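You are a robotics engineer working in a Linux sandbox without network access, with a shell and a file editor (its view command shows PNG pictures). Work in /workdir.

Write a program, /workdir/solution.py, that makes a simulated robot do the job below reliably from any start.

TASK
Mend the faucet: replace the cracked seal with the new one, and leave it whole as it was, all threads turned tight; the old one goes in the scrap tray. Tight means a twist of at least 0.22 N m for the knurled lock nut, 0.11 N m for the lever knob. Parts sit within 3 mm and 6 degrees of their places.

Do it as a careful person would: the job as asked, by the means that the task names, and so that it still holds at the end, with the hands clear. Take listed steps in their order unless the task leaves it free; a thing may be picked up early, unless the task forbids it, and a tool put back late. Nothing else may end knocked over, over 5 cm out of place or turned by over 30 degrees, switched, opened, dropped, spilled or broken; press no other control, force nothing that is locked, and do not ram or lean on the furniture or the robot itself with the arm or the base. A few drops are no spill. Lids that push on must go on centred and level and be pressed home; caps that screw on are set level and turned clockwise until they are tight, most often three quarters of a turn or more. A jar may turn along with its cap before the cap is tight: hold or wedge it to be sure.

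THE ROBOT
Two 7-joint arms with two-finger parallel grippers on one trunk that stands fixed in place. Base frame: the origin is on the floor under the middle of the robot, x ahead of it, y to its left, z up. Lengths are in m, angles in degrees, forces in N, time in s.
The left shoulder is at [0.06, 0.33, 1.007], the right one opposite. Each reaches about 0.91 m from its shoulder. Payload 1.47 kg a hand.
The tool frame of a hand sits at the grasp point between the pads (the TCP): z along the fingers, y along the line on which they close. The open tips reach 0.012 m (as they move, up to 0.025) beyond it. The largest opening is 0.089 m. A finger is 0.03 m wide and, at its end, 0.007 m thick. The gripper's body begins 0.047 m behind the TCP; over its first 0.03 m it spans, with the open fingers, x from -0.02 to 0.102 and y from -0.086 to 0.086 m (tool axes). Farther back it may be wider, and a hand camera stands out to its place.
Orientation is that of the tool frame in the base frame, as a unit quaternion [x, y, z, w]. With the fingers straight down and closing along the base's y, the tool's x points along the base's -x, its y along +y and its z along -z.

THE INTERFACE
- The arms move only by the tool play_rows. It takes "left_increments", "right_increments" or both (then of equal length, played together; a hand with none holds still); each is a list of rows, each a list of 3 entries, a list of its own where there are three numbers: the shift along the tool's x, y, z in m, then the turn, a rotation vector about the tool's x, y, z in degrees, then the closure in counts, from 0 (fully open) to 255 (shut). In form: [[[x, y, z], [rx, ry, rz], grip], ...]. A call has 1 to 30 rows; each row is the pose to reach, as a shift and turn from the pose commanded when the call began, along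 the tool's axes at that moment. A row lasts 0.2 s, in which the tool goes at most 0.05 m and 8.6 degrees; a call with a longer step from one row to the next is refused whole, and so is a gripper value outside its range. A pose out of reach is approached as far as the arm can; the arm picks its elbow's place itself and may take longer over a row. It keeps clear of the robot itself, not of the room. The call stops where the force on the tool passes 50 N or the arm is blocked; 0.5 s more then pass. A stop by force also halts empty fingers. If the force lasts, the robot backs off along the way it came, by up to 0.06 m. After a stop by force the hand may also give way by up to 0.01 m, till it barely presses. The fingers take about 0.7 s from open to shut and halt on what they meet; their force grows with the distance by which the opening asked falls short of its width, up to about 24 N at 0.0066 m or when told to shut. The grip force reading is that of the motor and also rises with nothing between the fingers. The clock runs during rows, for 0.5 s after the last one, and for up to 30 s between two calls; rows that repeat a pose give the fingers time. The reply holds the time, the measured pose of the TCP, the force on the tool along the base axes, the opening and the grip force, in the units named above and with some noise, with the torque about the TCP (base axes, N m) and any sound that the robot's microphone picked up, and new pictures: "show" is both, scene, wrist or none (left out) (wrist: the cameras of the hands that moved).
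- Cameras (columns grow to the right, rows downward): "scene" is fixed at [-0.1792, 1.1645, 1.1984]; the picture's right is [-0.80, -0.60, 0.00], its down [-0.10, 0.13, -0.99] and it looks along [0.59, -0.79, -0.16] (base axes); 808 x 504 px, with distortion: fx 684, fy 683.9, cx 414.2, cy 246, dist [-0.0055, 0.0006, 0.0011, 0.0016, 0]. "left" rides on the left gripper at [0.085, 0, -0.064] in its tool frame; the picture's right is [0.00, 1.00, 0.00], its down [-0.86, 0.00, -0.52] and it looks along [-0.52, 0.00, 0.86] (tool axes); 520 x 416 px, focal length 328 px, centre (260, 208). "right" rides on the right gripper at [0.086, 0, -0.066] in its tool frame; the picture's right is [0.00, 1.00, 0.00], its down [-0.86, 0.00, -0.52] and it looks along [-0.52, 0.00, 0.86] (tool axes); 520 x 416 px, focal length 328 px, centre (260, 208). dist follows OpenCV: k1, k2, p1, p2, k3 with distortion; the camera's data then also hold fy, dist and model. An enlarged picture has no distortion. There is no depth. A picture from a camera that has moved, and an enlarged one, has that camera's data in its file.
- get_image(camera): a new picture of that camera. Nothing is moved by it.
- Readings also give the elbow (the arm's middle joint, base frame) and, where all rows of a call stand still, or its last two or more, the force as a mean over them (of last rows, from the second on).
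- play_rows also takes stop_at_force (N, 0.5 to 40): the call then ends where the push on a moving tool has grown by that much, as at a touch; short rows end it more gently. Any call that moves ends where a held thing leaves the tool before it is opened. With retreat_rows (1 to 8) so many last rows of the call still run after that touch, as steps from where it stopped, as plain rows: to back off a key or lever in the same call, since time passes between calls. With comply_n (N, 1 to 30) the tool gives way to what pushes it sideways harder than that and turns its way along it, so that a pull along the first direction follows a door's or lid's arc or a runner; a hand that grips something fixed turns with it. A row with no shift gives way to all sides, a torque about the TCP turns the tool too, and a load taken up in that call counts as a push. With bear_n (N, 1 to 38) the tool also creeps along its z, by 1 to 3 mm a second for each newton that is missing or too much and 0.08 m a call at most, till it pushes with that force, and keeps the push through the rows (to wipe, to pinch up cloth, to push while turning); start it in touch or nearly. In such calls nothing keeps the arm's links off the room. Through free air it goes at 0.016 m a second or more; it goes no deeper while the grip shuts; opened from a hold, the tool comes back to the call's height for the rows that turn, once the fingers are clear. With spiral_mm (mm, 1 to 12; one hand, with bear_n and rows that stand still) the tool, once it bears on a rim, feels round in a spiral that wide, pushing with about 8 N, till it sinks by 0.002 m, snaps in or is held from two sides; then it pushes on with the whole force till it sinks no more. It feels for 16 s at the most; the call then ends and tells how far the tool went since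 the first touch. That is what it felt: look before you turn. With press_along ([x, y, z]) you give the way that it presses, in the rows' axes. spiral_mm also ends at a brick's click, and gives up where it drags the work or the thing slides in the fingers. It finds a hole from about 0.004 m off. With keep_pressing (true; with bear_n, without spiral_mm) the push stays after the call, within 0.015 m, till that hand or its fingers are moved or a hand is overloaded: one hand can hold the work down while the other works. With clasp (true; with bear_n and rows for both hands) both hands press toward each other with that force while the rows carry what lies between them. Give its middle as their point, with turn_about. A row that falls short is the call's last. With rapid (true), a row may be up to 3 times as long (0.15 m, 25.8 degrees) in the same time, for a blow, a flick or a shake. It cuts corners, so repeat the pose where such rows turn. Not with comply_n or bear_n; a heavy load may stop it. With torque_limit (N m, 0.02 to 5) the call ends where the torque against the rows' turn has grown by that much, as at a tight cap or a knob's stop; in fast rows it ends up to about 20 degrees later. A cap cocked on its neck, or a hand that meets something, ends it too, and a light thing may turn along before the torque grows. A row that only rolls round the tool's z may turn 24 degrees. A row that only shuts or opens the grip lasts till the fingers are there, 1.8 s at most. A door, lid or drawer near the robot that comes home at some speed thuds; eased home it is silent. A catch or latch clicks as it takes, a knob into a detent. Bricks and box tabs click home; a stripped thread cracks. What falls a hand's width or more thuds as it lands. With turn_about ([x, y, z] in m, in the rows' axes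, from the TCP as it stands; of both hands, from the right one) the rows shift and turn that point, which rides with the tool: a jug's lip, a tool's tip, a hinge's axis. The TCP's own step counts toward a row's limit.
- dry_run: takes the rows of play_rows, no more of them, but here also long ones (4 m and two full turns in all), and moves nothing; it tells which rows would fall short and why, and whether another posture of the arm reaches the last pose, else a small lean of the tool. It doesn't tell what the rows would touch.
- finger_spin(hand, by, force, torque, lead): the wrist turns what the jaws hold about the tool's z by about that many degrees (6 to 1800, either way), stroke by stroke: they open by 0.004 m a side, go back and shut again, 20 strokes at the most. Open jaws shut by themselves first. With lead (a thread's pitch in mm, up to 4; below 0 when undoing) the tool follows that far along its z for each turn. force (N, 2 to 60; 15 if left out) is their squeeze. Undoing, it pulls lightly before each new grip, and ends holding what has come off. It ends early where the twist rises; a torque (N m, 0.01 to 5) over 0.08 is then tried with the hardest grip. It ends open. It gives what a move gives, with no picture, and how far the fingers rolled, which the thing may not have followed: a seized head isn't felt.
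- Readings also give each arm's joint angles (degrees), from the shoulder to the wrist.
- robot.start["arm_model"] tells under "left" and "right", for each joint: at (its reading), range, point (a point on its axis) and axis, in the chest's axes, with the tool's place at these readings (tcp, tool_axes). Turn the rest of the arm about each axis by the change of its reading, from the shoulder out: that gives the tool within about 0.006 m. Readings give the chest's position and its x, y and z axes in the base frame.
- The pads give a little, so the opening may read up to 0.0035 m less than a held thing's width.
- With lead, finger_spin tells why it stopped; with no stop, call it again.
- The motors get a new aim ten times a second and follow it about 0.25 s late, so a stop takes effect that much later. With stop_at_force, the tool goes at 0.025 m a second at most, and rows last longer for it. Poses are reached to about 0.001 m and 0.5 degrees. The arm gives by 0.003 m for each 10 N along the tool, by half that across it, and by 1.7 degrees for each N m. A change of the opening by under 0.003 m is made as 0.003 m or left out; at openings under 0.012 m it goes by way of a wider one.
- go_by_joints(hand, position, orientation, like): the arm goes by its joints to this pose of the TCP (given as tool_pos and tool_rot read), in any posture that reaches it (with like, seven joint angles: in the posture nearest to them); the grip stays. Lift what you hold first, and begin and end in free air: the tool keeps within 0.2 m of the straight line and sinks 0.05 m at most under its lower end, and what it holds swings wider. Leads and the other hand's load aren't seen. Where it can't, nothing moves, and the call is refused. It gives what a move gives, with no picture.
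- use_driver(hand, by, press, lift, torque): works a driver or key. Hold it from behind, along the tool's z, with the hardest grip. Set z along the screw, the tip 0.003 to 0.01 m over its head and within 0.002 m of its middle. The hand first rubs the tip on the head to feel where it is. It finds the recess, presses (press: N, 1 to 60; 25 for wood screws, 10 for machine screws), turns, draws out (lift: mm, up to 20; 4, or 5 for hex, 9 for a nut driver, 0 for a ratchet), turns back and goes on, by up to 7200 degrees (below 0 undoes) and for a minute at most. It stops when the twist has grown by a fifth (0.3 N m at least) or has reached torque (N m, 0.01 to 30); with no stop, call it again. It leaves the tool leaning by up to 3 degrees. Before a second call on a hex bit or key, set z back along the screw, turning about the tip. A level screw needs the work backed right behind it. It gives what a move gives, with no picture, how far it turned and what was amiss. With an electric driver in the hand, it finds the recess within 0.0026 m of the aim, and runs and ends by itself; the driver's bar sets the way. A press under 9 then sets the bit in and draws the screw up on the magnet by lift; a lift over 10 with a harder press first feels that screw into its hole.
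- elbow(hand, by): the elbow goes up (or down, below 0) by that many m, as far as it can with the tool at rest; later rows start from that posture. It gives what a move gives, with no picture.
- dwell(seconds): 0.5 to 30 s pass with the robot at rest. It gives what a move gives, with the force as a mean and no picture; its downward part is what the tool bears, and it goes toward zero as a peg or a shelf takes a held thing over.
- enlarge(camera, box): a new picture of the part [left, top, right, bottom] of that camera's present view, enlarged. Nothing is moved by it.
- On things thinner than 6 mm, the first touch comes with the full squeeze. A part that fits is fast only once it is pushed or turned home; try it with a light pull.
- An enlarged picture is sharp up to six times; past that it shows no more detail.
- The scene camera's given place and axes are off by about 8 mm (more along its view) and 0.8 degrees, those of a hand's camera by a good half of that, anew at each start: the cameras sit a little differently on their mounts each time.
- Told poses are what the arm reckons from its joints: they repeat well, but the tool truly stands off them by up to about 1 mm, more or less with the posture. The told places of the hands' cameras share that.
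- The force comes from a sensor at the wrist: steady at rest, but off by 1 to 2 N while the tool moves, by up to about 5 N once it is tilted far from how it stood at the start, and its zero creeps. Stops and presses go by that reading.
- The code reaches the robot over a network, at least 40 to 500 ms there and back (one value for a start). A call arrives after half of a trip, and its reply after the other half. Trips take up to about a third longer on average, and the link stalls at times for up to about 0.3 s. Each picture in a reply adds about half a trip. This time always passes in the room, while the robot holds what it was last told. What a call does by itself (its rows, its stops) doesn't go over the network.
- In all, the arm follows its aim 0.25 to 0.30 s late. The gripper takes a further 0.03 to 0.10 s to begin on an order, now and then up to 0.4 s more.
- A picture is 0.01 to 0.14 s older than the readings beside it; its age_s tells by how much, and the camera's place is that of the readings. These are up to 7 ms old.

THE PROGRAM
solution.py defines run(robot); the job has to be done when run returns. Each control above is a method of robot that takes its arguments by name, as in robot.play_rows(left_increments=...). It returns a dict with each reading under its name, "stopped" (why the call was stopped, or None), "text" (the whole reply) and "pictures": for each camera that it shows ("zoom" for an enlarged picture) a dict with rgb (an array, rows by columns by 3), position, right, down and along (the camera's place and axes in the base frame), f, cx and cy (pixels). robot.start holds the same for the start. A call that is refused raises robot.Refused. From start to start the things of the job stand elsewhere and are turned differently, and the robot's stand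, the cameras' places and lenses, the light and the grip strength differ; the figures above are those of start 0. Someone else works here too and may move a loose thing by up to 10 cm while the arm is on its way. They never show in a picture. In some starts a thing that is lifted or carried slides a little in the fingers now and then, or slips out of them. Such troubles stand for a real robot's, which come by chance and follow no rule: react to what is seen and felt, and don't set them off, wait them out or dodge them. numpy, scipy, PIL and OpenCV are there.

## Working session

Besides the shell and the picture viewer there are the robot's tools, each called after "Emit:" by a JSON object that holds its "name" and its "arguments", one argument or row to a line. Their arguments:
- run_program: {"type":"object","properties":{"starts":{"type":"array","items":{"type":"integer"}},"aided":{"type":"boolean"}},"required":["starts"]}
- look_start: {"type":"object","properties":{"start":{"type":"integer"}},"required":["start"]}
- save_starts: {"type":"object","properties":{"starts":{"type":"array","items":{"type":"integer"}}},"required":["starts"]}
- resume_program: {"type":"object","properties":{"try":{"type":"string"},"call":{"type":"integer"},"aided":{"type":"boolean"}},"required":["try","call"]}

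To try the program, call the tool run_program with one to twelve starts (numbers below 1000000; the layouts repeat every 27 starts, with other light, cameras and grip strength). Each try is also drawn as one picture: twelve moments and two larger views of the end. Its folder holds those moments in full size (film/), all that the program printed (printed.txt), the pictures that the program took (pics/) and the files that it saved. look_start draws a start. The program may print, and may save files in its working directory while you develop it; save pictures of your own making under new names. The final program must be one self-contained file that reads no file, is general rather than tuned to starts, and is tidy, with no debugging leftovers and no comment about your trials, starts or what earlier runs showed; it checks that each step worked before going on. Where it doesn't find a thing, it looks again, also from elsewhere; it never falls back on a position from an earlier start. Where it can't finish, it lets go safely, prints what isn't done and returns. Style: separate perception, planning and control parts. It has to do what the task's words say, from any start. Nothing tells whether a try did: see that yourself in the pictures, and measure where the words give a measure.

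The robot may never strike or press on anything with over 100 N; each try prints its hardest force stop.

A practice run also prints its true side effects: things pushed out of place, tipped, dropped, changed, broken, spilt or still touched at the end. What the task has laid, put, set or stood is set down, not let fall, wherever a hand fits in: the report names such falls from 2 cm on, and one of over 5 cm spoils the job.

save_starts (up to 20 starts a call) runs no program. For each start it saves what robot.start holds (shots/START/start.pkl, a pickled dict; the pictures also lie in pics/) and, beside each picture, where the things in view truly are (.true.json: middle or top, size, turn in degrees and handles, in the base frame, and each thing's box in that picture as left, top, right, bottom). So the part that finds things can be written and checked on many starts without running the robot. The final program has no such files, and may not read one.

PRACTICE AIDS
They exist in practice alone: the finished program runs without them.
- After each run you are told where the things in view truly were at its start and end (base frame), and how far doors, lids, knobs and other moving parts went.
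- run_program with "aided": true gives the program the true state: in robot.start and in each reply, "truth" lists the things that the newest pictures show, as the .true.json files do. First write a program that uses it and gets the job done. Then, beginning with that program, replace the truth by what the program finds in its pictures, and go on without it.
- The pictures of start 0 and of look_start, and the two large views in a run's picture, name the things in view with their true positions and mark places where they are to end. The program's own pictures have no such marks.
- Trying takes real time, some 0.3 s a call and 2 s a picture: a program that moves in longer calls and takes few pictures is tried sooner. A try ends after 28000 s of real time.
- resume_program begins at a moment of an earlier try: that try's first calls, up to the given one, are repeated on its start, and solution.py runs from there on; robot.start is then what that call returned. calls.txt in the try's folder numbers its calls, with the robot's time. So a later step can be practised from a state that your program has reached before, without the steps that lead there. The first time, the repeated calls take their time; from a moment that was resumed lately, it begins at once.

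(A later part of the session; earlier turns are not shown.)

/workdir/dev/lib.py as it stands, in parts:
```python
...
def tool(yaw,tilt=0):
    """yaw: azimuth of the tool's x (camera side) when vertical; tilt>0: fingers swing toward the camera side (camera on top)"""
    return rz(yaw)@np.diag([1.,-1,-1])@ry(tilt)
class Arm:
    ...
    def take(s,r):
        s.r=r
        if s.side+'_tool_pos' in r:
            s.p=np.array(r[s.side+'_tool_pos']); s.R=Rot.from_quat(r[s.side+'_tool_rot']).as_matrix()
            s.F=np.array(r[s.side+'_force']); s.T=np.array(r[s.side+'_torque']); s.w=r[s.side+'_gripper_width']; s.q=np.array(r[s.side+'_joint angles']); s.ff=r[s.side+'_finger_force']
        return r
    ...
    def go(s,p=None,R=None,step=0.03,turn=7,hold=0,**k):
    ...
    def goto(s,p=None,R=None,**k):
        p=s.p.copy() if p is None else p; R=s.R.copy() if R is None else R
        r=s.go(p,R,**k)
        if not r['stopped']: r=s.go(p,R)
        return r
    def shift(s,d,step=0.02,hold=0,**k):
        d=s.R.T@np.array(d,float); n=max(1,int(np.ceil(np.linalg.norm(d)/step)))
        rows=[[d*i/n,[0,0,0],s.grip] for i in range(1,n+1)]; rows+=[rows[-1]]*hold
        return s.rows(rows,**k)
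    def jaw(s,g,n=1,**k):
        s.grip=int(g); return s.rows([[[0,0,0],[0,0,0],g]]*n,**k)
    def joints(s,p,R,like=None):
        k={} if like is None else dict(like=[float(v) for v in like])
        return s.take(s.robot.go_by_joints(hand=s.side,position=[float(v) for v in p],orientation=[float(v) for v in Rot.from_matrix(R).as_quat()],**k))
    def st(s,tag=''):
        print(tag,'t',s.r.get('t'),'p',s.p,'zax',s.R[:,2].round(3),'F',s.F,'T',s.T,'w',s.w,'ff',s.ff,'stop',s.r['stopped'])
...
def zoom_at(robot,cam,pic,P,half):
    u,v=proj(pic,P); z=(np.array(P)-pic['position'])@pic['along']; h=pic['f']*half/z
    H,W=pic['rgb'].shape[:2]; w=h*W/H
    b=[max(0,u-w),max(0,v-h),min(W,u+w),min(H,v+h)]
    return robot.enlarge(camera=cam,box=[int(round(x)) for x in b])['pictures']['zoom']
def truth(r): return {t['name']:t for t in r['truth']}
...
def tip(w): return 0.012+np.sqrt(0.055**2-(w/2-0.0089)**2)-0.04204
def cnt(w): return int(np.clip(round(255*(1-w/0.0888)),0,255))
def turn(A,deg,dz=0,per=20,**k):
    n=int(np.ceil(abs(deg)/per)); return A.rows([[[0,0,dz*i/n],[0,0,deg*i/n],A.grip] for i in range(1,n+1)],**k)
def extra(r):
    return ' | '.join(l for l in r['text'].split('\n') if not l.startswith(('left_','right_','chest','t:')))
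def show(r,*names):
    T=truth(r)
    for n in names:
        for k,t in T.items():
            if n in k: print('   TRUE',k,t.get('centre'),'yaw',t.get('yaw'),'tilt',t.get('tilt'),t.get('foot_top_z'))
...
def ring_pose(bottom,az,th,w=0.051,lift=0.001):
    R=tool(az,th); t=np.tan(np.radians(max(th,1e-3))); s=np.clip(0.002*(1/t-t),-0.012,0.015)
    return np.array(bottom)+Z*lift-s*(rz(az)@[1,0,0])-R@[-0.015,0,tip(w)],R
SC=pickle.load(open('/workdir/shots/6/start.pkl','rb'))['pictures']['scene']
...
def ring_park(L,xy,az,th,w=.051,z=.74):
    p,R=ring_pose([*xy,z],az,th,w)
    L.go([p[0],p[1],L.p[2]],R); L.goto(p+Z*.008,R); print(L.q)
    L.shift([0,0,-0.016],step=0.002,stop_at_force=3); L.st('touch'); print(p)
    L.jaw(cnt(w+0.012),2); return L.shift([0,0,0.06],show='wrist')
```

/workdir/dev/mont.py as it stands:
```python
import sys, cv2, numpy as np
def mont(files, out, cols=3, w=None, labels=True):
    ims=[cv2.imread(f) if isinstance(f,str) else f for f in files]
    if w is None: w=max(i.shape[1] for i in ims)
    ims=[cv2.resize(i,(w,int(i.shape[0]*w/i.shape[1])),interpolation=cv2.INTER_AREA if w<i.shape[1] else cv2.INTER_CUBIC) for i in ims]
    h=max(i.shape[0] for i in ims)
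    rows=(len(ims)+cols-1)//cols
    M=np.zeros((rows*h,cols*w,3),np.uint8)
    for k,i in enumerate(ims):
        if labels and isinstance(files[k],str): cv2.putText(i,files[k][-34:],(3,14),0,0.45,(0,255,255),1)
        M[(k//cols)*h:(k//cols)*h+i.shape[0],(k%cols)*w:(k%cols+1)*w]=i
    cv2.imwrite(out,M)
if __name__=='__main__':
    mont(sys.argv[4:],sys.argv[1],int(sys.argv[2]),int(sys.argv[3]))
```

View /workdir/dev/m.png

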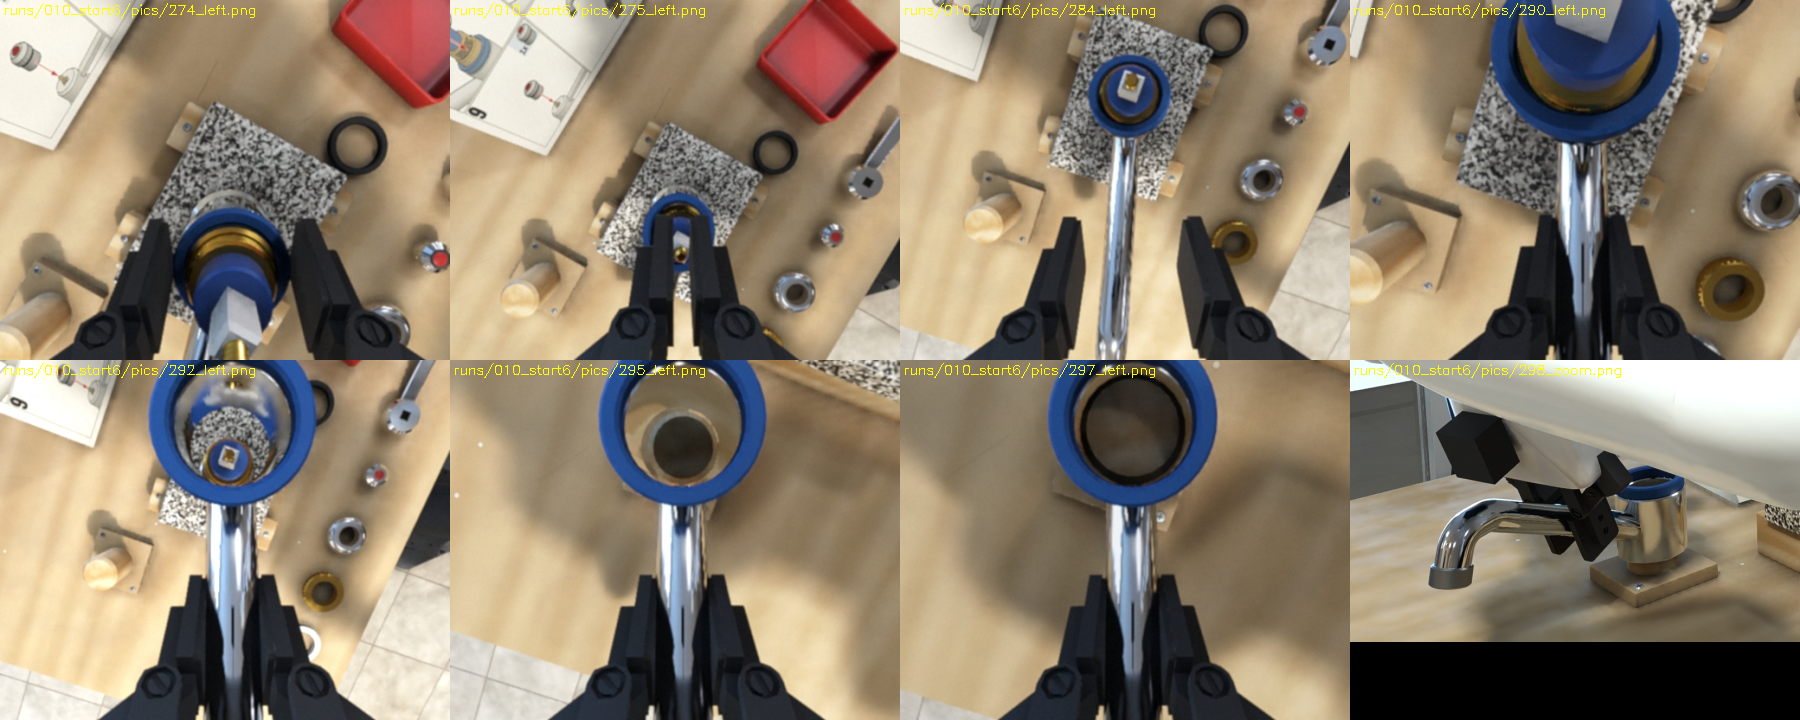

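```bash
cd /workdir
cat > solution.py <<'E'
import sys; sys.path.insert(0,'/workdir/dev')
from lib import *
def run(robot):
    L=Arm(robot,'left'); sc=SC
    c=np.array([.67,.16,0]); L.grip=cnt(0.062)
    p,R=ring_pose(c+Z*.8675,-60,30)
    L.goto(p+Z*.015,R); L.go(p,R,step=0.002,stop_at_force=5); L.st('at blue'); print(p,L.q)
    L.jaw(255,3,show='wrist'); L.st('grip'); zoom_at(robot,'scene',sc,c+Z*.88,0.035)
    for i in range(6):
        r=L.shift([0,0,.02],step=0.004,stop_at_force=10,show='wrist'); show(r,'blue'); L.st('lift')
        if i%2: zoom_at(robot,'scene',sc,L.p-Z*.02,0.035)
    r=ring_park(L,(0.50,0.42),-70,30); show(r,'blue')
E
```

```text
(no output)
```

Emit:
{"name": "resume_program", "arguments": {
  "try": "runs/010_start6",
  "call": 227,
  "aided": true
}}

```text
start 6: the program ran to its end; ended at 490 s after 20 calls; force stops 0; side effects: none; picture: runs/011_start6/film.png
truly, at the start (base frame, m): new seal middle [0.603, 0.048, 0.744], turned -57.0 degrees; swivel spout middle [0.641, 0.238, 0.868], turned -70.0 degrees; blue top seal middle [0.67, 0.16, 0.871], turned -90.0 degrees; glide ring middle [0.67, 0.16, 0.88], turned -90.0 degrees; dome cover middle [0.67, 0.16, 0.905], turned -90.0 degrees; faucet lever middle [0.67, 0.129, 0.923], turned -90.0 degrees; knurled lock nut middle [0.67, 0.16, 0.891], turned -90.0 degrees; lever knob middle [0.67, 0.16, 0.943], turned -90.0 degrees; cracked seal middle [0.67, 0.16, 0.812], turned -90.0 degrees; scrap tray top [0.612, -0.07, 0.743], turned -13.0 degrees
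truly, at the end (base frame, m): new seal middle [0.603, 0.048, 0.744], turned -57.0 degrees; swivel spout middle [0.647, 0.241, 0.866], turned -74.0 degrees; blue top seal middle [0.67, 0.16, 0.872], turned -101.0 degrees; glide ring middle [0.5, 0.339, 0.744], turned -89.0 degrees; dome cover middle [0.501, 0.179, 0.747], turned -90.0 degrees; faucet lever middle [0.5, -0.003, 0.751], turned -90.0 degrees; knurled lock nut middle [0.5, 0.26, 0.746], turned 1.0 degrees; lever knob middle [0.5, 0.1, 0.75], turned -177.0 degrees; cracked seal middle [0.67, 0.16, 0.813], turned -92.0 degrees; scrap tray top [0.612, -0.07, 0.743], turned -13.0 degrees
at blue t 459.1 p [0.6697 0.1606 0.8951] zax [ 0.248 -0.433 -0.867] F [-0.4 -0.1  0.2] T [ 0.04 -0.04  0.04] w 0.0624 ff 0.0 stop None
[0.6697 0.1604 0.8954] [ 135.6  -46.1 -115.2  104.9  -29.3   34.9  -33.8]
grip t 460.9 p [0.6696 0.1606 0.8954] zax [ 0.249 -0.434 -0.866] F [-0.6 -0.2  0.5] T [ 0.08 -0.04  0.06] w 0.0517 ff 27.7 stop None
   TRUE blue top seal [0.67, 0.161, 0.892] yaw -94.0 tilt 1 [0.887, 0.897]
lift t 463.7 p [0.6697 0.1614 0.9155] zax [ 0.249 -0.434 -0.866] F [0.  0.2 0.1] T [0.01 0.02 0.  ] w 0.0517 ff 27.9 stop None
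   TRUE blue top seal [0.67, 0.161, 0.911] yaw -94.0 tilt 1 [0.906, 0.917]
lift t 465.9 p [0.6699 0.1612 0.9347] zax [ 0.249 -0.434 -0.866] F [-0.2 -0.5  0.2] T [0.1  0.   0.04] w 0.0517 ff 28.3 stop None
   TRUE blue top seal [0.67, 0.161, 0.932] yaw -94.0 tilt 1 [0.927, 0.937]
lift t 468.8 p [0.6694 0.1608 0.9554] zax [ 0.249 -0.434 -0.866] F [ 0.2 -0.3  0.5] T [0.1  0.05 0.02] w 0.0517 ff 28.1 stop None
   TRUE blue top seal [0.675, 0.16, 0.902] yaw -99.0 tilt 42 [0.877, 0.927]
lift t 471.0 p [0.6694 0.1609 0.9756] zax [ 0.248 -0.432 -0.867] F [ 0.  -0.1  0.1] T [0.04 0.01 0.01] w 0.0015 ff 3.2 stop stopped in row 5 (left hand): the held thing left the tool; the commanded pose is now the measured one
   TRUE blue top seal [0.67, 0.16, 0.872] yaw -101.0 tilt 2 [0.867, 0.878]
lift t 473.9 p [0.669  0.1609 0.9958] zax [ 0.249 -0.431 -0.867] F [ 0.  -0.4  0.2] T [0.09 0.01 0.02] w 0.0 ff 23.0 stop None
   TRUE blue top seal [0.67, 0.16, 0.872] yaw -101.0 tilt 2 [0.867, 0.878]
lift t 476.3 p [0.6693 0.1609 1.0157] zax [ 0.248 -0.432 -0.867] F [-0.3  0.   0.8] T [0.07 0.01 0.02] w 0.0 ff 22.4 stop None
[  83.9  -58.1 -108.6  130.9  -40.3   39.6  -68.8]
touch t 486.3 p [0.5003 0.4206 0.7685] zax [ 0.17  -0.475 -0.864] F [-0.2  0.   0.6] T [0.05 0.01 0.03] w 0.0 ff 22.6 stop stopped in row 6 (left hand): the force on the tool changed by as much as was asked; the commanded pose now lies on the row's line, as far along as the tool got
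[0.4998 0.4205 0.7679]
   TRUE blue top seal [0.67, 0.16, 0.872] yaw -101.0 tilt 2 [0.867, 0.878]
```

```bash
cd /workdir
cat > solution.py <<'E'
import sys; sys.path.insert(0,'/workdir/dev')
from lib import *
def run(robot):
    L=Arm(robot,'left'); sc=SC
    c=np.array([.67,.16,0]); L.grip=255
    for i in range(3):
        r=L.shift([0,0,-.012],step=0.001,stop_at_force=6); L.st('on peg')
    r=L.jaw(cnt(0.04),3,show='wrist'); show(r,'spout','blue'); zoom_at(robot,'scene',sc,np.array([.765,.31,.79]),0.05)
    r=L.shift([0,0,.2],show='wrist'); show(r,'spout','blue')
    p,R=ring_pose(c+Z*.8075,45,65); L.grip=cnt(0.064)
    r=L.joints(p+Z*.17,R,[33,37,0,104,-87,60,137]); L.st('joints'); print(L.q,extra(r))
    L.goto(p+Z*.17,R,show='wrist')
    L.goto(p+Z*.02,R,step=0.005,stop_at_force=6); L.st('near'); L.go(p,R,step=0.002,stop_at_force=5); L.st('at seal'); print(p,L.q)
    L.jaw(255,3,show='wrist'); L.st('grip'); zoom_at(robot,'scene',sc,c+Z*.87,0.09)
    for i in range(5):
        r=L.shift([0,0,.03],step=0.004,stop_at_force=10,show='wrist'); show(r,'crack'); L.st('lift')
    r=ring_park(L,(0.612,-0.07),45,65,z=0.748); show(r,'crack','tray')
E
```

```text
(no output)
```

Emit:
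{"name": "resume_program", "arguments": {
  "try": "runs/010_start6",
  "call": 253,
  "aided": true
}}

```text
start 6: the program ran to its end; ended at 578 s after 25 calls; force stops 0; side effects: none; picture: runs/012_start6/film.png
truly, at the start (base frame, m): new seal middle [0.603, 0.048, 0.744], turned -57.0 degrees; swivel spout middle [0.641, 0.238, 0.868], turned -70.0 degrees; blue top seal middle [0.67, 0.16, 0.871], turned -90.0 degrees; glide ring middle [0.67, 0.16, 0.88], turned -90.0 degrees; dome cover middle [0.67, 0.16, 0.905], turned -90.0 degrees; faucet lever middle [0.67, 0.129, 0.923], turned -90.0 degrees; knurled lock nut middle [0.67, 0.16, 0.891], turned -90.0 degrees; lever knob middle [0.67, 0.16, 0.943], turned -90.0 degrees; cracked seal middle [0.67, 0.16, 0.812], turned -90.0 degrees; scrap tray top [0.612, -0.07, 0.743], turned -13.0 degrees
truly, at the end (base frame, m): new seal middle [0.603, 0.048, 0.744], turned -57.0 degrees; swivel spout middle [0.741, 0.39, 0.802], turned -73.0 degrees; blue top seal middle [0.765, 0.31, 0.807], turned -109.0 degrees; glide ring middle [0.5, 0.339, 0.744], turned -89.0 degrees; dome cover middle [0.501, 0.179, 0.747], turned -90.0 degrees; faucet lever middle [0.5, -0.003, 0.751], turned -90.0 degrees; knurled lock nut middle [0.5, 0.26, 0.746], turned 1.0 degrees; lever knob middle [0.5, 0.1, 0.75], turned -177.0 degrees; cracked seal middle [0.671, 0.162, 0.889], turned -91.0 degrees; scrap tray top [0.601, -0.075, 0.743], turned -17.0 degrees; scrap tray middle [0.601, -0.075, 0.754], turned -17.0 degrees; leg socket middle [0.612, -0.265, 0.762], turned 0.0 degrees; leg socket middle [0.51, -0.265, 0.762], turned 0.0 degrees; toe kick clip middle [0.722, -0.269, 0.75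], turned -102.0 degrees; leg socket middle [0.612, -0.347, 0.762], turned 0.0 degrees; leg socket middle [0.51, -0.347, 0.762], turned 0.0 degrees
ue top seal [0.765, 0.31, 0.807] yaw -109.0 tilt 1 [0.802, 0.812]
   TRUE swivel spout [0.741, 0.39, 0.802] yaw -73.0 tilt 1 [0.748, 0.855]
   TRUE blue top seal [0.765, 0.31, 0.807] yaw -109.0 tilt 1 [0.802, 0.812]
joints t 531.6 p [0.6625 0.1522 1.0016] zax [ 0.639  0.642 -0.423] F [-2.1  0.8 -2.1] T [ 0.13 -0.35 -0.33] w 0.0396 ff 0.2 stop None
[ 33.3  23.    1.3  99.5 -73.5  68.8 117. ] 
near t 542.4 p [0.6631 0.1525 0.8528] zax [ 0.644  0.636 -0.425] F [-1.9  1.  -2. ] T [ 0.12 -0.33 -0.33] w 0.0636 ff 0.0 stop None
at seal t 545.6 p [0.6625 0.1517 0.8316] zax [ 0.636  0.644 -0.424] F [-1.8  0.7 -1.8] T [ 0.12 -0.31 -0.29] w 0.0636 ff 0.1 stop None
[0.6625 0.1525 0.8316] [ 34.4  40.2  -0.8  99.7 -80.6  63.8 135.2]
grip t 547.6 p [0.6623 0.1519 0.8316] zax [ 0.638  0.643 -0.424] F [-2.5  1.3  0.6] T [ 0.13 -0.3  -0.3 ] w 0.0508 ff 27.5 stop None
   TRUE cracked seal [0.67, 0.159, 0.842] yaw -91.0 tilt 0 [0.838, 0.847]
lift t 551.0 p [0.6619 0.1518 0.8615] zax [ 0.637  0.643 -0.424] F [-2.1  0.7 -2.2] T [ 0.14 -0.34 -0.31] w 0.0508 ff 28.4 stop None
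   TRUE cracked seal [0.67, 0.159, 0.872] yaw -91.0 tilt 0 [0.867, 0.876]
lift t 553.9 p [0.6621 0.1519 0.891 ] zax [ 0.637  0.643 -0.424] F [-2.1  0.8 -2.2] T [ 0.14 -0.35 -0.35] w 0.0508 ff 27.7 stop None
   TRUE cracked seal [0.67, 0.16, 0.902] yaw -91.0 tilt 0 [0.897, 0.907]
lift t 556.6 p [0.6623 0.152  0.921 ] zax [ 0.637  0.643 -0.424] F [-2.4  0.6 -1.9] T [ 0.12 -0.34 -0.34] w 0.0508 ff 27.4 stop None
   TRUE cracked seal [0.67, 0.16, 0.932] yaw -91.0 tilt 0 [0.928, 0.937]
lift t 559.5 p [0.6621 0.1522 0.9514] zax [ 0.637  0.643 -0.424] F [-1.6  0.8 -2.1] T [ 0.13 -0.31 -0.3 ] w 0.0508 ff 28.0 stop None
   TRUE cracked seal [0.671, 0.163, 0.894] yaw -92.0 tilt 19 [0.88, 0.907]
lift t 561.9 p [0.6613 0.1524 0.9771] zax [ 0.639  0.643 -0.421] F [-2.2  0.8 -2.2] T [ 0.14 -0.37 -0.34] w 0.0 ff 22.8 stop stopped in row 8 (left hand): the held thing left the tool; the commanded pose is now the measured one
[ 83.1  89.7 -67.5  57.    6.7  67.5 101.2]
touch t 573.4 p [ 0.6053 -0.077   0.7679] zax [ 0.643  0.642 -0.418] F [-1.9  1.  -0.8] T [ 0.08 -0.3  -0.35] w 0.0 ff 22.7 stop stopped in row 8 (left hand): the force on the tool changed by as much as was asked; the commanded pose now lies on the row's line, as far along as the tool got
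[ 0.6045 -0.0775  0.7721]
   TRUE cracked seal [0.671, 0.162, 0.889] yaw -91.0 tilt 21 [0.873, 0.904]
   TRUE scrap tray [0.601, -0.075, 0.754] yaw -17.0 tilt 0 [0.74, 0.768]
```

```bash
cd /workdir; head -6 runs/012_start6/printed.txt | cut -c1-130; sed -n '254,275p' runs/012_start6/calls.txt | tr '\n' ';'; cat > solution.py <<'E'
import sys; sys.path.insert(0,'/workdir/dev')
from lib import *
def run(robot):
    L=Arm(robot,'left'); sc=SC
    c=np.array([.67,.16,0]); L.grip=255
    zoom_at(robot,'scene',sc,c+Z*.94,0.04)
    for i in range(9):
        r=L.shift([0,0,.003],step=0.001,show='wrist'); show(r,'crack'); print(L.p[2],L.w,L.ff,L.F,r['stopped'])
        if i%2: zoom_at(robot,'scene',sc,c+Z*.94,0.04)
        if L.w<0.03: break
E
```

```text
on peg t 516.2 p [0.7381 0.3825 0.818 ] zax [ 0.13  -0.352 -0.927] F [ 0.4 -1.1 -3.1] T [ 0.01 -0.01  0.02] w 0.0204 ff 27.3 stop 
on peg t 518.5 p [0.7382 0.3825 0.8166] zax [ 0.13  -0.349 -0.928] F [ 0.5 -1.  -3. ] T [0.08 0.04 0.  ] w 0.0204 ff 28.3 stop sto
on peg t 520.7 p [0.7387 0.3828 0.8164] zax [ 0.128 -0.354 -0.926] F [ 0.2 -1.4 -1.8] T [0.05 0.07 0.01] w 0.0204 ff 28.2 stop sto
   TRUE swivel spout [0.741, 0.39, 0.802] yaw -73.0 tilt 1 [0.748, 0.855]
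   TRUE blue top seal [0.765, 0.31, 0.807] yaw -109.0 tilt 1 [0.802, 0.812]
   TRUE swivel spout [0.741, 0.39, 0.802] yaw -73.0 tilt 1 [0.748, 0.855]
254 516.2 s play_rows;255 518.5 s play_rows;256 520.7 s play_rows;257 522.4 s play_rows;258 523.1 s enlarge;259 526.5 s play_rows;260 531.6 s go_by_joints;261 532.8 s play_rows;262 534.2 s play_rows;263 541.2 s play_rows;264 542.4 s play_rows;265 545.6 s play_rows;266 547.6 s play_rows;267 548.2 s enlarge;268 551.0 s play_rows;269 553.9 s play_rows;270 556.6 s play_rows;271 559.5 s play_rows;272 561.9 s play_rows;273 566.8 s play_rows;274 569.5 s play_rows;275 570.7 s play_rows;
```

Emit:
{"name": "resume_program", "arguments": {
  "try": "runs/012_start6",
  "call": 271,
  "aided": true
}}

```text
start 6: the program ran to its end; ended at 576 s after 10 calls; force stops 0; side effects: none; picture: runs/013_start6/film.png
truly, at the start (base frame, m): new seal middle [0.603, 0.048, 0.744], turned -57.0 degrees; swivel spout middle [0.641, 0.238, 0.868], turned -70.0 degrees; blue top seal middle [0.67, 0.16, 0.871], turned -90.0 degrees; glide ring middle [0.67, 0.16, 0.88], turned -90.0 degrees; dome cover middle [0.67, 0.16, 0.905], turned -90.0 degrees; faucet lever middle [0.67, 0.129, 0.923], turned -90.0 degrees; knurled lock nut middle [0.67, 0.16, 0.891], turned -90.0 degrees; lever knob middle [0.67, 0.16, 0.943], turned -90.0 degrees; cracked seal middle [0.67, 0.16, 0.812], turned -90.0 degrees; scrap tray top [0.612, -0.07, 0.743], turned -13.0 degrees
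truly, at the end (base frame, m): new seal middle [0.603, 0.048, 0.744], turned -57.0 degrees; swivel spout middle [0.741, 0.39, 0.802], turned -73.0 degrees; blue top seal middle [0.765, 0.31, 0.807], turned -109.0 degrees; glide ring middle [0.5, 0.339, 0.744], turned -89.0 degrees; dome cover middle [0.501, 0.179, 0.747], turned -90.0 degrees; faucet lever middle [0.5, -0.003, 0.751], turned -90.0 degrees; knurled lock nut middle [0.5, 0.26, 0.746], turned 1.0 degrees; lever knob middle [0.5, 0.1, 0.75], turned -177.0 degrees; cracked seal middle [0.67, 0.159, 0.881], turned -99.0 degrees; scrap tray top [0.612, -0.07, 0.743], turned -13.0 degrees; scrap tray middle [0.612, -0.07, 0.754], turned -13.0 degrees; faucet leaflet middle [0.922, -0.03, 0.873], turned -93.0 degrees
   TRUE cracked seal [0.67, 0.16, 0.935] yaw -91.0 tilt 0 [0.931, 0.94]
0.9546 0.0508 27.5 [-1.8  0.5 -2.4] None
   TRUE cracked seal [0.67, 0.16, 0.938] yaw -91.0 tilt 0 [0.934, 0.943]
0.9579 0.0508 27.8 [-1.9  1.  -2. ] None
   TRUE cracked seal [0.67, 0.16, 0.94] yaw -91.0 tilt 0 [0.936, 0.945]
0.9597 0.0508 28.1 [-1.9  1.1 -2.1] None
   TRUE cracked seal [0.669, 0.16, 0.942] yaw -91.0 tilt 0 [0.937, 0.947]
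0.9633 0.0489 27.5 [-1.8  0.8 -1.9] None
   TRUE cracked seal [0.669, 0.16, 0.942] yaw -90.0 tilt 1 [0.937, 0.946]
0.9663 0.0472 27.8 [-2.1  0.8 -1.9] None
   TRUE cracked seal [0.669, 0.159, 0.885] yaw -97.0 tilt 13 [0.874, 0.895]
0.9694 0.0 3.4 [-1.8  1.2 -2. ] stopped in row 3 (left hand): the held thing left the tool; the commanded pose is now the measured one
```

```bash
cd /workdir; python3 dev/mont.py dev/m.png 3 520 $(ls runs/013_start6/pics/*.png | tail -10 | sed 3d)
```

```text
(no output)
```

View /workdir/dev/m.png

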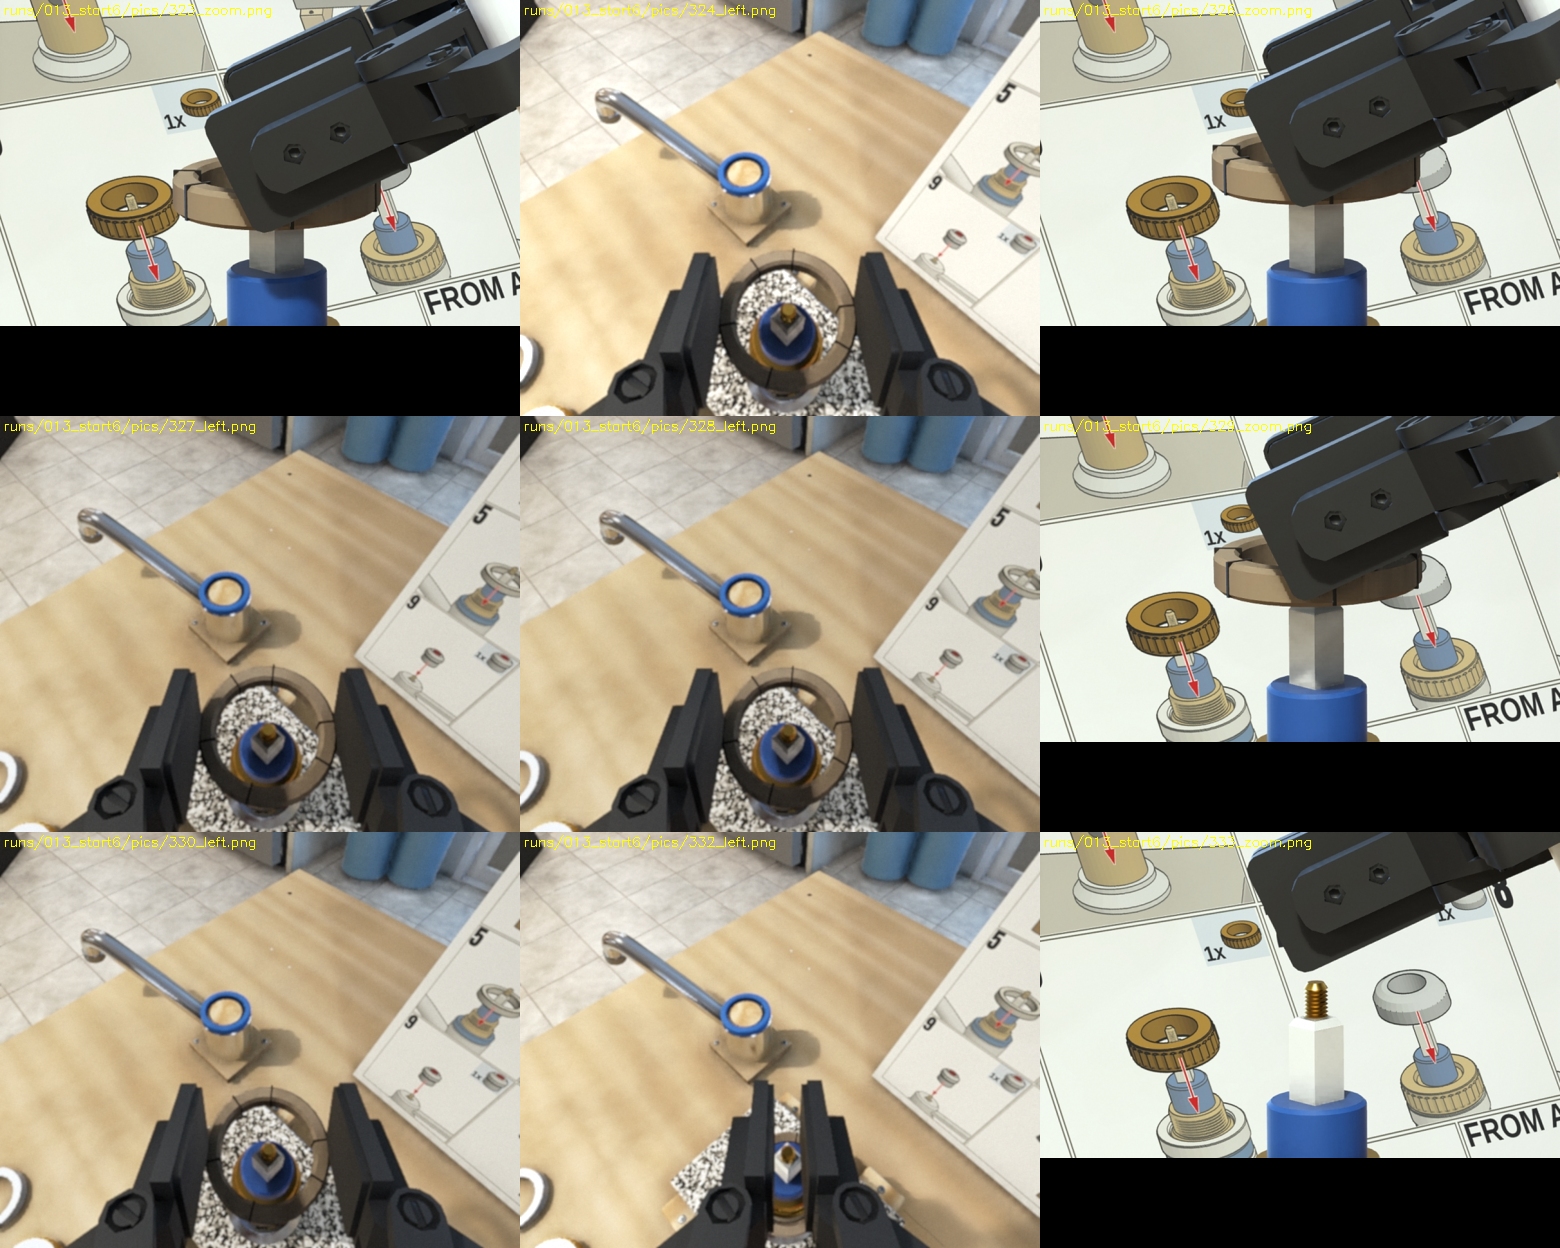

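```bash
cd /workdir
cat > solution.py <<'E'
import sys; sys.path.insert(0,'/workdir/dev')
from lib import *
def run(robot):
    L=Arm(robot,'left'); sc=SC
    c=np.array([.67,.16,0]); R=L.R.copy(); p0=L.p.copy()
    for w in (0.049,0.046):
        L.jaw(cnt(0.062),3); L.goto(p0,R,step=0.005); 
        L.jaw(cnt(w),3); L.st(f'grip {w}')
        r=L.shift([0,0,.12],step=0.005,stop_at_force=10); L.st('lift')
        for i in range(3):
            r=L.shift([0,0,.012],step=0.003,show='wrist'); show(r,'crack'); print(L.p[2],L.w,L.ff,L.F,r['stopped'])
        L.take(robot.dwell(seconds=20)); r=robot.get_image(camera='left'); show(r,'crack'); zoom_at(robot,'scene',sc,c+Z*.97,0.04)
        for i in range(2):
            r=L.shift([0,0,-.025],step=0.003,stop_at_force=5,show='wrist'); show(r,'crack'); print(L.p[2],L.w,L.ff,L.F,r['stopped'])
        r=L.shift([0,0,-.11],step=0.004,stop_at_force=5,show='wrist'); show(r,'crack'); L.st('down')
E
```

```text
(no output)
```

Emit:
{"name": "resume_program", "arguments": {
  "try": "runs/012_start6",
  "call": 265,
  "aided": true
}}

```text
start 6: the program ran to its end; ended at 649 s after 28 calls; force stops 0; side effects: fc worn is still touched; picture: runs/014_start6/film.png
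truly, at the start (base frame, m): new seal middle [0.603, 0.048, 0.744], turned -57.0 degrees; swivel spout middle [0.641, 0.238, 0.868], turned -70.0 degrees; blue top seal middle [0.67, 0.16, 0.871], turned -90.0 degrees; glide ring middle [0.67, 0.16, 0.88], turned -90.0 degrees; dome cover middle [0.67, 0.16, 0.905], turned -90.0 degrees; faucet lever middle [0.67, 0.129, 0.923], turned -90.0 degrees; knurled lock nut middle [0.67, 0.16, 0.891], turned -90.0 degrees; lever knob middle [0.67, 0.16, 0.943], turned -90.0 degrees; cracked seal middle [0.67, 0.16, 0.812], turned -90.0 degrees; scrap tray top [0.612, -0.07, 0.743], turned -13.0 degrees
truly, at the end (base frame, m): new seal middle [0.603, 0.048, 0.744], turned -57.0 degrees; swivel spout middle [0.741, 0.39, 0.802], turned -73.0 degrees; blue top seal middle [0.765, 0.31, 0.807], turned -109.0 degrees; glide ring middle [0.5, 0.339, 0.744], turned -89.0 degrees; dome cover middle [0.501, 0.179, 0.747], turned -90.0 degrees; faucet lever middle [0.5, -0.003, 0.751], turned -90.0 degrees; knurled lock nut middle [0.5, 0.26, 0.746], turned 1.0 degrees; lever knob middle [0.5, 0.1, 0.75], turned -177.0 degrees; cracked seal middle [0.67, 0.16, 0.879], turned -102.0 degrees; scrap tray top [0.612, -0.07, 0.743], turned -13.0 degrees; scrap tray middle [0.612, -0.07, 0.754], turned -13.0 degrees; faucet leaflet middle [0.922, -0.03, 0.873], turned -93.0 degrees; leg socket middle [0.612, -0.265, 0.762], turned 0.0 degrees
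05 2.0 [-2.2  0.7 -1.8] None
   TRUE cracked seal [0.67, 0.16, 0.837] yaw -99.0 tilt 7 [0.829, 0.846]
0.9731 0.0489 0.0 [-2.4  0.3 -1.6] stopped in row 4 (left hand): the held thing left the tool; the commanded pose is now the measured one
   TRUE cracked seal [0.67, 0.159, 0.812] yaw -104.0 tilt 0 [0.808, 0.817]
0.9849 0.0489 0.0 [-1.9  1.  -2. ] None
   TRUE cracked seal [0.67, 0.159, 0.812] yaw -104.0 tilt 0 [0.808, 0.817]
   TRUE cracked seal [0.67, 0.159, 0.812] yaw -104.0 tilt 0 [0.808, 0.817]
0.9597 0.0489 0.1 [-2.1  0.9 -1.9] None
   TRUE cracked seal [0.67, 0.159, 0.812] yaw -104.0 tilt 0 [0.808, 0.817]
0.9348 0.0489 0.1 [-2.1  0.5 -1.5] None
   TRUE cracked seal [0.67, 0.159, 0.813] yaw -104.0 tilt 1 [0.808, 0.818]
down t 599.0 p [0.6623 0.1514 0.8399] zax [ 0.636  0.646 -0.422] F [-1.8  0.7 -1. ] T [ 0.15 -0.34 -0.33] w 0.0489 ff 0.8 stop stopped in row 27 (left hand): the force on the tool changed by as much as was asked; the commanded pose now lies on the row's line, as far along as the tool got
grip 0.046 t 605.4 p [0.6621 0.152  0.8313] zax [ 0.639  0.636 -0.432] F [-2.   1.1 -1.6] T [ 0.09 -0.32 -0.32] w 0.0517 ff 16.1 stop None
lift t 611.2 p [0.6616 0.1523 0.9517] zax [ 0.639  0.636 -0.432] F [-2.   0.7 -2.3] T [ 0.15 -0.36 -0.31] w 0.0517 ff 16.5 stop None
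   TRUE cracked seal [0.67, 0.16, 0.941] yaw -104.0 tilt 1 [0.936, 0.946]
0.9638 0.05 12.0 [-2.  1. -2.] stopped in row 5 (left hand): the held thing left the tool; the commanded pose is now the measured one
   TRUE cracked seal [0.671, 0.158, 0.893] yaw -99.0 tilt 9 [0.883, 0.903]
0.9705 0.0448 0.1 [-1.9  1.  -1.9] stopped in row 3 (left hand): the held thing left the tool; the commanded pose is now the measured one
   TRUE cracked seal [0.669, 0.16, 0.88] yaw -102.0 tilt 16 [0.867, 0.893]
0.9824 0.0448 0.0 [-2.   0.8 -1.9] None
   TRUE cracked seal [0.669, 0.16, 0.88] yaw -102.0 tilt 16 [0.867, 0.893]
   TRUE cracked seal [0.669, 0.16, 0.88] yaw -102.0 tilt 16 [0.867, 0.893]
0.9577 0.0448 0.1 [-1.9  1.2 -1.8] None
   TRUE cracked seal [0.669, 0.16, 0.88] yaw -102.0 tilt 16 [0.867, 0.893]
0.9323 0.0448 0.1 [-1.9  1.1 -1.3] None
   TRUE cracked seal [0.67, 0.16, 0.879] yaw -102.0 tilt 13 [0.867, 0.891]
down t 648.5 p [0.6623 0.1503 0.9057] zax [ 0.646  0.631 -0.43 ] F [ 0.6 -0.8 -2.1] T [ 0.05 -0.35 -0.33] w 0.0452 ff 1.1 stop stopped in row 9 (left hand): the force on the tool changed by as much as was asked; the commanded pose now lies on the row's line, as far along as the tool got
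```

```bash
cd /workdir; head -4 runs/014_start6/printed.txt | cut -c1-130; cat > solution.py <<'E'
import sys; sys.path.insert(0,'/workdir/dev')
from lib import *
def run(robot):
    L=Arm(robot,'left'); sc=SC
    turn(L,-90); L.grip=cnt(0.064); c=np.array([.603,.048,0]); R=tool(-90)
    L.go([.55,.05,1.1],R); L.goto(c+Z*.9,R)
    for w in (0.049,0.046,0.042,0.036,0.028,0.0):
        r=L.jaw(cnt(0.064),2,show='wrist'); c=np.array(truth(r)['new seal']['centre'])*[1,1,0]
        L.goto(c+Z*(.7415+tip(max(w,.02))),R)
        L.jaw(cnt(w),1); a=(L.w,L.ff); r=L.jaw(cnt(w),6,show='wrist'); print('cmd',w,a,L.w,L.ff); show(r,'new')
        r=L.shift([0,0,.012],step=0.004,show='wrist'); print('  up',L.w,L.ff,r['stopped']); show(r,'new')
        L.take(robot.dwell(seconds=10)); r=robot.get_image(camera='left'); show(r,'new')
        L.shift([0,0,-.012],step=0.004)
E
```

```text
grip 0.049 t 552.9 p [0.6626 0.1522 0.8309] zax [ 0.636  0.645 -0.424] F [-1.5  1.4 -0.6] T [ 0.14 -0.31 -0.29] w 0.0508 ff 4.6 st
lift t 558.7 p [0.6623 0.1522 0.9507] zax [ 0.636  0.645 -0.424] F [-1.9  0.9 -2. ] T [ 0.12 -0.33 -0.33] w 0.0508 ff 4.9 stop Non
   TRUE cracked seal [0.671, 0.16, 0.942] yaw -91.0 tilt 3 [0.935, 0.948]
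0.9633 0.05 2.0 [-2.2  0.7 -1.8] None
```

Emit:
{"name": "run_program", "arguments": {
  "starts": [6],
  "aided": true
}}

```text
start 6: the program ran to its end; ended at 152 s after 58 calls; force stops 0; side effects: fc seal is still touched; picture: runs/015_start6/film.png
truly, at the start (base frame, m): new seal middle [0.603, 0.048, 0.744], turned -57.0 degrees; swivel spout middle [0.641, 0.238, 0.868], turned -70.0 degrees; blue top seal middle [0.67, 0.16, 0.871], turned -90.0 degrees; glide ring middle [0.67, 0.16, 0.88], turned -90.0 degrees; dome cover middle [0.67, 0.16, 0.905], turned -90.0 degrees; faucet lever middle [0.67, 0.129, 0.923], turned -90.0 degrees; knurled lock nut middle [0.67, 0.16, 0.891], turned -90.0 degrees; lever knob middle [0.67, 0.16, 0.943], turned -90.0 degrees; cracked seal middle [0.67, 0.16, 0.812], turned -90.0 degrees; scrap tray top [0.612, -0.07, 0.743], turned -13.0 degrees
truly, at the end (base frame, m): new seal middle [0.603, 0.049, 0.745], turned -56.0 degrees; swivel spout middle [0.641, 0.238, 0.868], turned -70.0 degrees; blue top seal middle [0.67, 0.16, 0.871], turned -90.0 degrees; glide ring middle [0.67, 0.16, 0.88], turned -90.0 degrees; dome cover middle [0.67, 0.16, 0.905], turned -90.0 degrees; faucet lever middle [0.67, 0.129, 0.923], turned -90.0 degrees; knurled lock nut middle [0.67, 0.16, 0.891], turned -90.0 degrees; lever knob middle [0.67, 0.16, 0.943], turned -90.0 degrees; cracked seal middle [0.67, 0.16, 0.812], turned -90.0 degrees; scrap tray top [0.612, -0.07, 0.743], turned -13.0 degrees; scrap tray middle [0.612, -0.07, 0.754], turned -13.0 degrees; leg socket middle [0.612, -0.265, 0.762], turned 0.0 degrees; faucet leaflet middle [0.922, -0.03, 0.873], turned -93.0 degrees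; leg socket middle [0.51, -0.265, 0.762], turned 0.0 degrees; toe kick clip middle [0.722, -0.269, 0.75], turned -102.0 degrees; leg socket middle [0.612, -0.347, 0.762], turned 0.0 degrees
cmd 0.049 (0.0496, 0.6) 0.0491 1.1
   TRUE new seal [0.603, 0.048, 0.745] yaw -57.0 tilt 0 [0.74, 0.749]
  up 0.0489 0.1 None
   TRUE new seal [0.603, 0.047, 0.744] yaw -57.0 tilt 0 [0.74, 0.749]
   TRUE new seal [0.603, 0.047, 0.744] yaw -57.0 tilt 0 [0.74, 0.749]
cmd 0.046 (0.0468, 1.1) 0.0468 1.3
   TRUE new seal [0.603, 0.047, 0.745] yaw -57.0 tilt 0 [0.74, 0.749]
  up 0.0461 0.0 None
   TRUE new seal [0.603, 0.048, 0.744] yaw -57.0 tilt 0 [0.74, 0.749]
   TRUE new seal [0.603, 0.048, 0.744] yaw -57.0 tilt 0 [0.74, 0.749]
cmd 0.042 (0.0433, 2.9) 0.0433 2.8
   TRUE new seal [0.601, 0.047, 0.744] yaw -56.0 tilt 0 [0.74, 0.749]
  up 0.0428 0.6 stopped in row 3 (left hand): the held thing left the tool; the commanded pose is now the measured one
   TRUE new seal [0.601, 0.049, 0.747] yaw -56.0 tilt 0 [0.743, 0.752]
   TRUE new seal [0.601, 0.049, 0.747] yaw -56.0 tilt 0 [0.743, 0.752]
cmd 0.036 (0.0372, 3.3) 0.0372 3.0
   TRUE new seal [0.603, 0.048, 0.745] yaw -56.0 tilt 0 [0.74, 0.749]
  up 0.0368 2.8 None
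   TRUE new seal [0.602, 0.048, 0.756] yaw -56.0 tilt 0 [0.751, 0.76]
   TRUE new seal [0.602, 0.048, 0.755] yaw -56.0 tilt 0 [0.751, 0.76]
cmd 0.028 (0.0308, 7.1) 0.0308 7.1
   TRUE new seal [0.603, 0.048, 0.745] yaw -56.0 tilt 0 [0.74, 0.749]
  up 0.0308 7.6 None
   TRUE new seal [0.603, 0.048, 0.756] yaw -56.0 tilt 0 [0.752, 0.761]
   TRUE new seal [0.603, 0.048, 0.756] yaw -56.0 tilt 0 [0.752, 0.761]
cmd 0.0 (0.0256, 27.2) 0.0256 26.7
   TRUE new seal [0.603, 0.048, 0.745] yaw -56.0 tilt 0 [0.74, 0.749]
  up 0.0256 26.7 None
   TRUE new seal [0.603, 0.048, 0.756] yaw -56.0 tilt 0 [0.752, 0.761]
   TRUE new seal [0.603, 0.048, 0.756] yaw -56.0 tilt 0 [0.751, 0.76]
```

```bash
cd /workdir
cat > solution.py <<'E'
import sys; sys.path.insert(0,'/workdir/dev')
from lib import *
def run(robot):
    L=Arm(robot,'left'); sc=SC
    c=np.array([.67,.16,0]); L.grip=cnt(0.064); L.jaw(cnt(0.054),2)
    p0=L.p.copy()
    L.shift([0,0,-.014],step=0.001,stop_at_force=3); L.st('deep'); print('deeper by',p0[2]-L.p[2])
    L.shift([0,0,.0005]); L.jaw(255,3); L.st('grip'); zoom_at(robot,'scene',sc,c+Z*.81,0.04)
    r=L.shift([0,0,.10],step=0.005,stop_at_force=10,show='wrist'); show(r,'crack'); print(L.p[2],L.w)
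    r=L.shift([0,0,.1],step=0.049,show='wrist'); show(r,'crack'); print(L.p[2],L.w,L.ff,r['stopped']); zoom_at(robot,'scene',sc,L.p-Z*.02,0.04)
E
```

```text
(no output)
```

Emit:
{"name": "resume_program", "arguments": {
  "try": "runs/012_start6",
  "call": 265,
  "aided": true
}}

```text
start 6: the program ran to its end; ended at 563 s after 8 calls; force stops 0; side effects: fc worn is still touched; picture: runs/016_start6/film.png
truly, at the start (base frame, m): new seal middle [0.603, 0.048, 0.744], turned -57.0 degrees; swivel spout middle [0.641, 0.238, 0.868], turned -70.0 degrees; blue top seal middle [0.67, 0.16, 0.871], turned -90.0 degrees; glide ring middle [0.67, 0.16, 0.88], turned -90.0 degrees; dome cover middle [0.67, 0.16, 0.905], turned -90.0 degrees; faucet lever middle [0.67, 0.129, 0.923], turned -90.0 degrees; knurled lock nut middle [0.67, 0.16, 0.891], turned -90.0 degrees; lever knob middle [0.67, 0.16, 0.943], turned -90.0 degrees; cracked seal middle [0.67, 0.16, 0.812], turned -90.0 degrees; scrap tray top [0.612, -0.07, 0.743], turned -13.0 degrees
truly, at the end (base frame, m): new seal middle [0.603, 0.048, 0.744], turned -57.0 degrees; swivel spout middle [0.741, 0.39, 0.802], turned -73.0 degrees; blue top seal middle [0.765, 0.31, 0.807], turned -109.0 degrees; glide ring middle [0.5, 0.339, 0.744], turned -89.0 degrees; dome cover middle [0.501, 0.179, 0.747], turned -90.0 degrees; faucet lever middle [0.5, -0.003, 0.751], turned -90.0 degrees; knurled lock nut middle [0.5, 0.26, 0.746], turned 1.0 degrees; lever knob middle [0.5, 0.1, 0.75], turned -177.0 degrees; cracked seal middle [0.671, 0.162, 0.999], turned -90.0 degrees; scrap tray top [0.612, -0.07, 0.743], turned -13.0 degrees; scrap tray middle [0.612,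 -0.07, 0.754], turned -13.0 degrees; faucet leaflet middle [0.922, -0.03, 0.873], turned -93.0 degrees
deep t 551.4 p [0.6622 0.152  0.8249] zax [ 0.636  0.645 -0.424] F [-2.1  1.  -1.5] T [ 0.11 -0.32 -0.34] w 0.0536 ff 0.5 stop stopped in row 8 (left hand): the force on the tool changed by as much as was asked; the commanded pose now lies on the row's line, as far along as the tool got
deeper by 0.00660000000000005
grip t 554.3 p [0.6619 0.1525 0.8262] zax [ 0.636  0.645 -0.424] F [-4.9  2.3 -0.6] T [ 0.23 -0.17 -0.05] w 0.0508 ff 28.2 stop None
   TRUE cracked seal [0.67, 0.16, 0.912] yaw -90.0 tilt 0 [0.908, 0.917]
0.926 0.0504
   TRUE cracked seal [0.671, 0.162, 0.999] yaw -90.0 tilt 1 [0.994, 1.003]
1.0252 0.0256 26.7 None
```

```bash
cd /workdir; python3 dev/mont.py dev/m.png 4 460 $(ls runs/016_start6/pics/*.png | tail -4)
```

```text
(no output)
```

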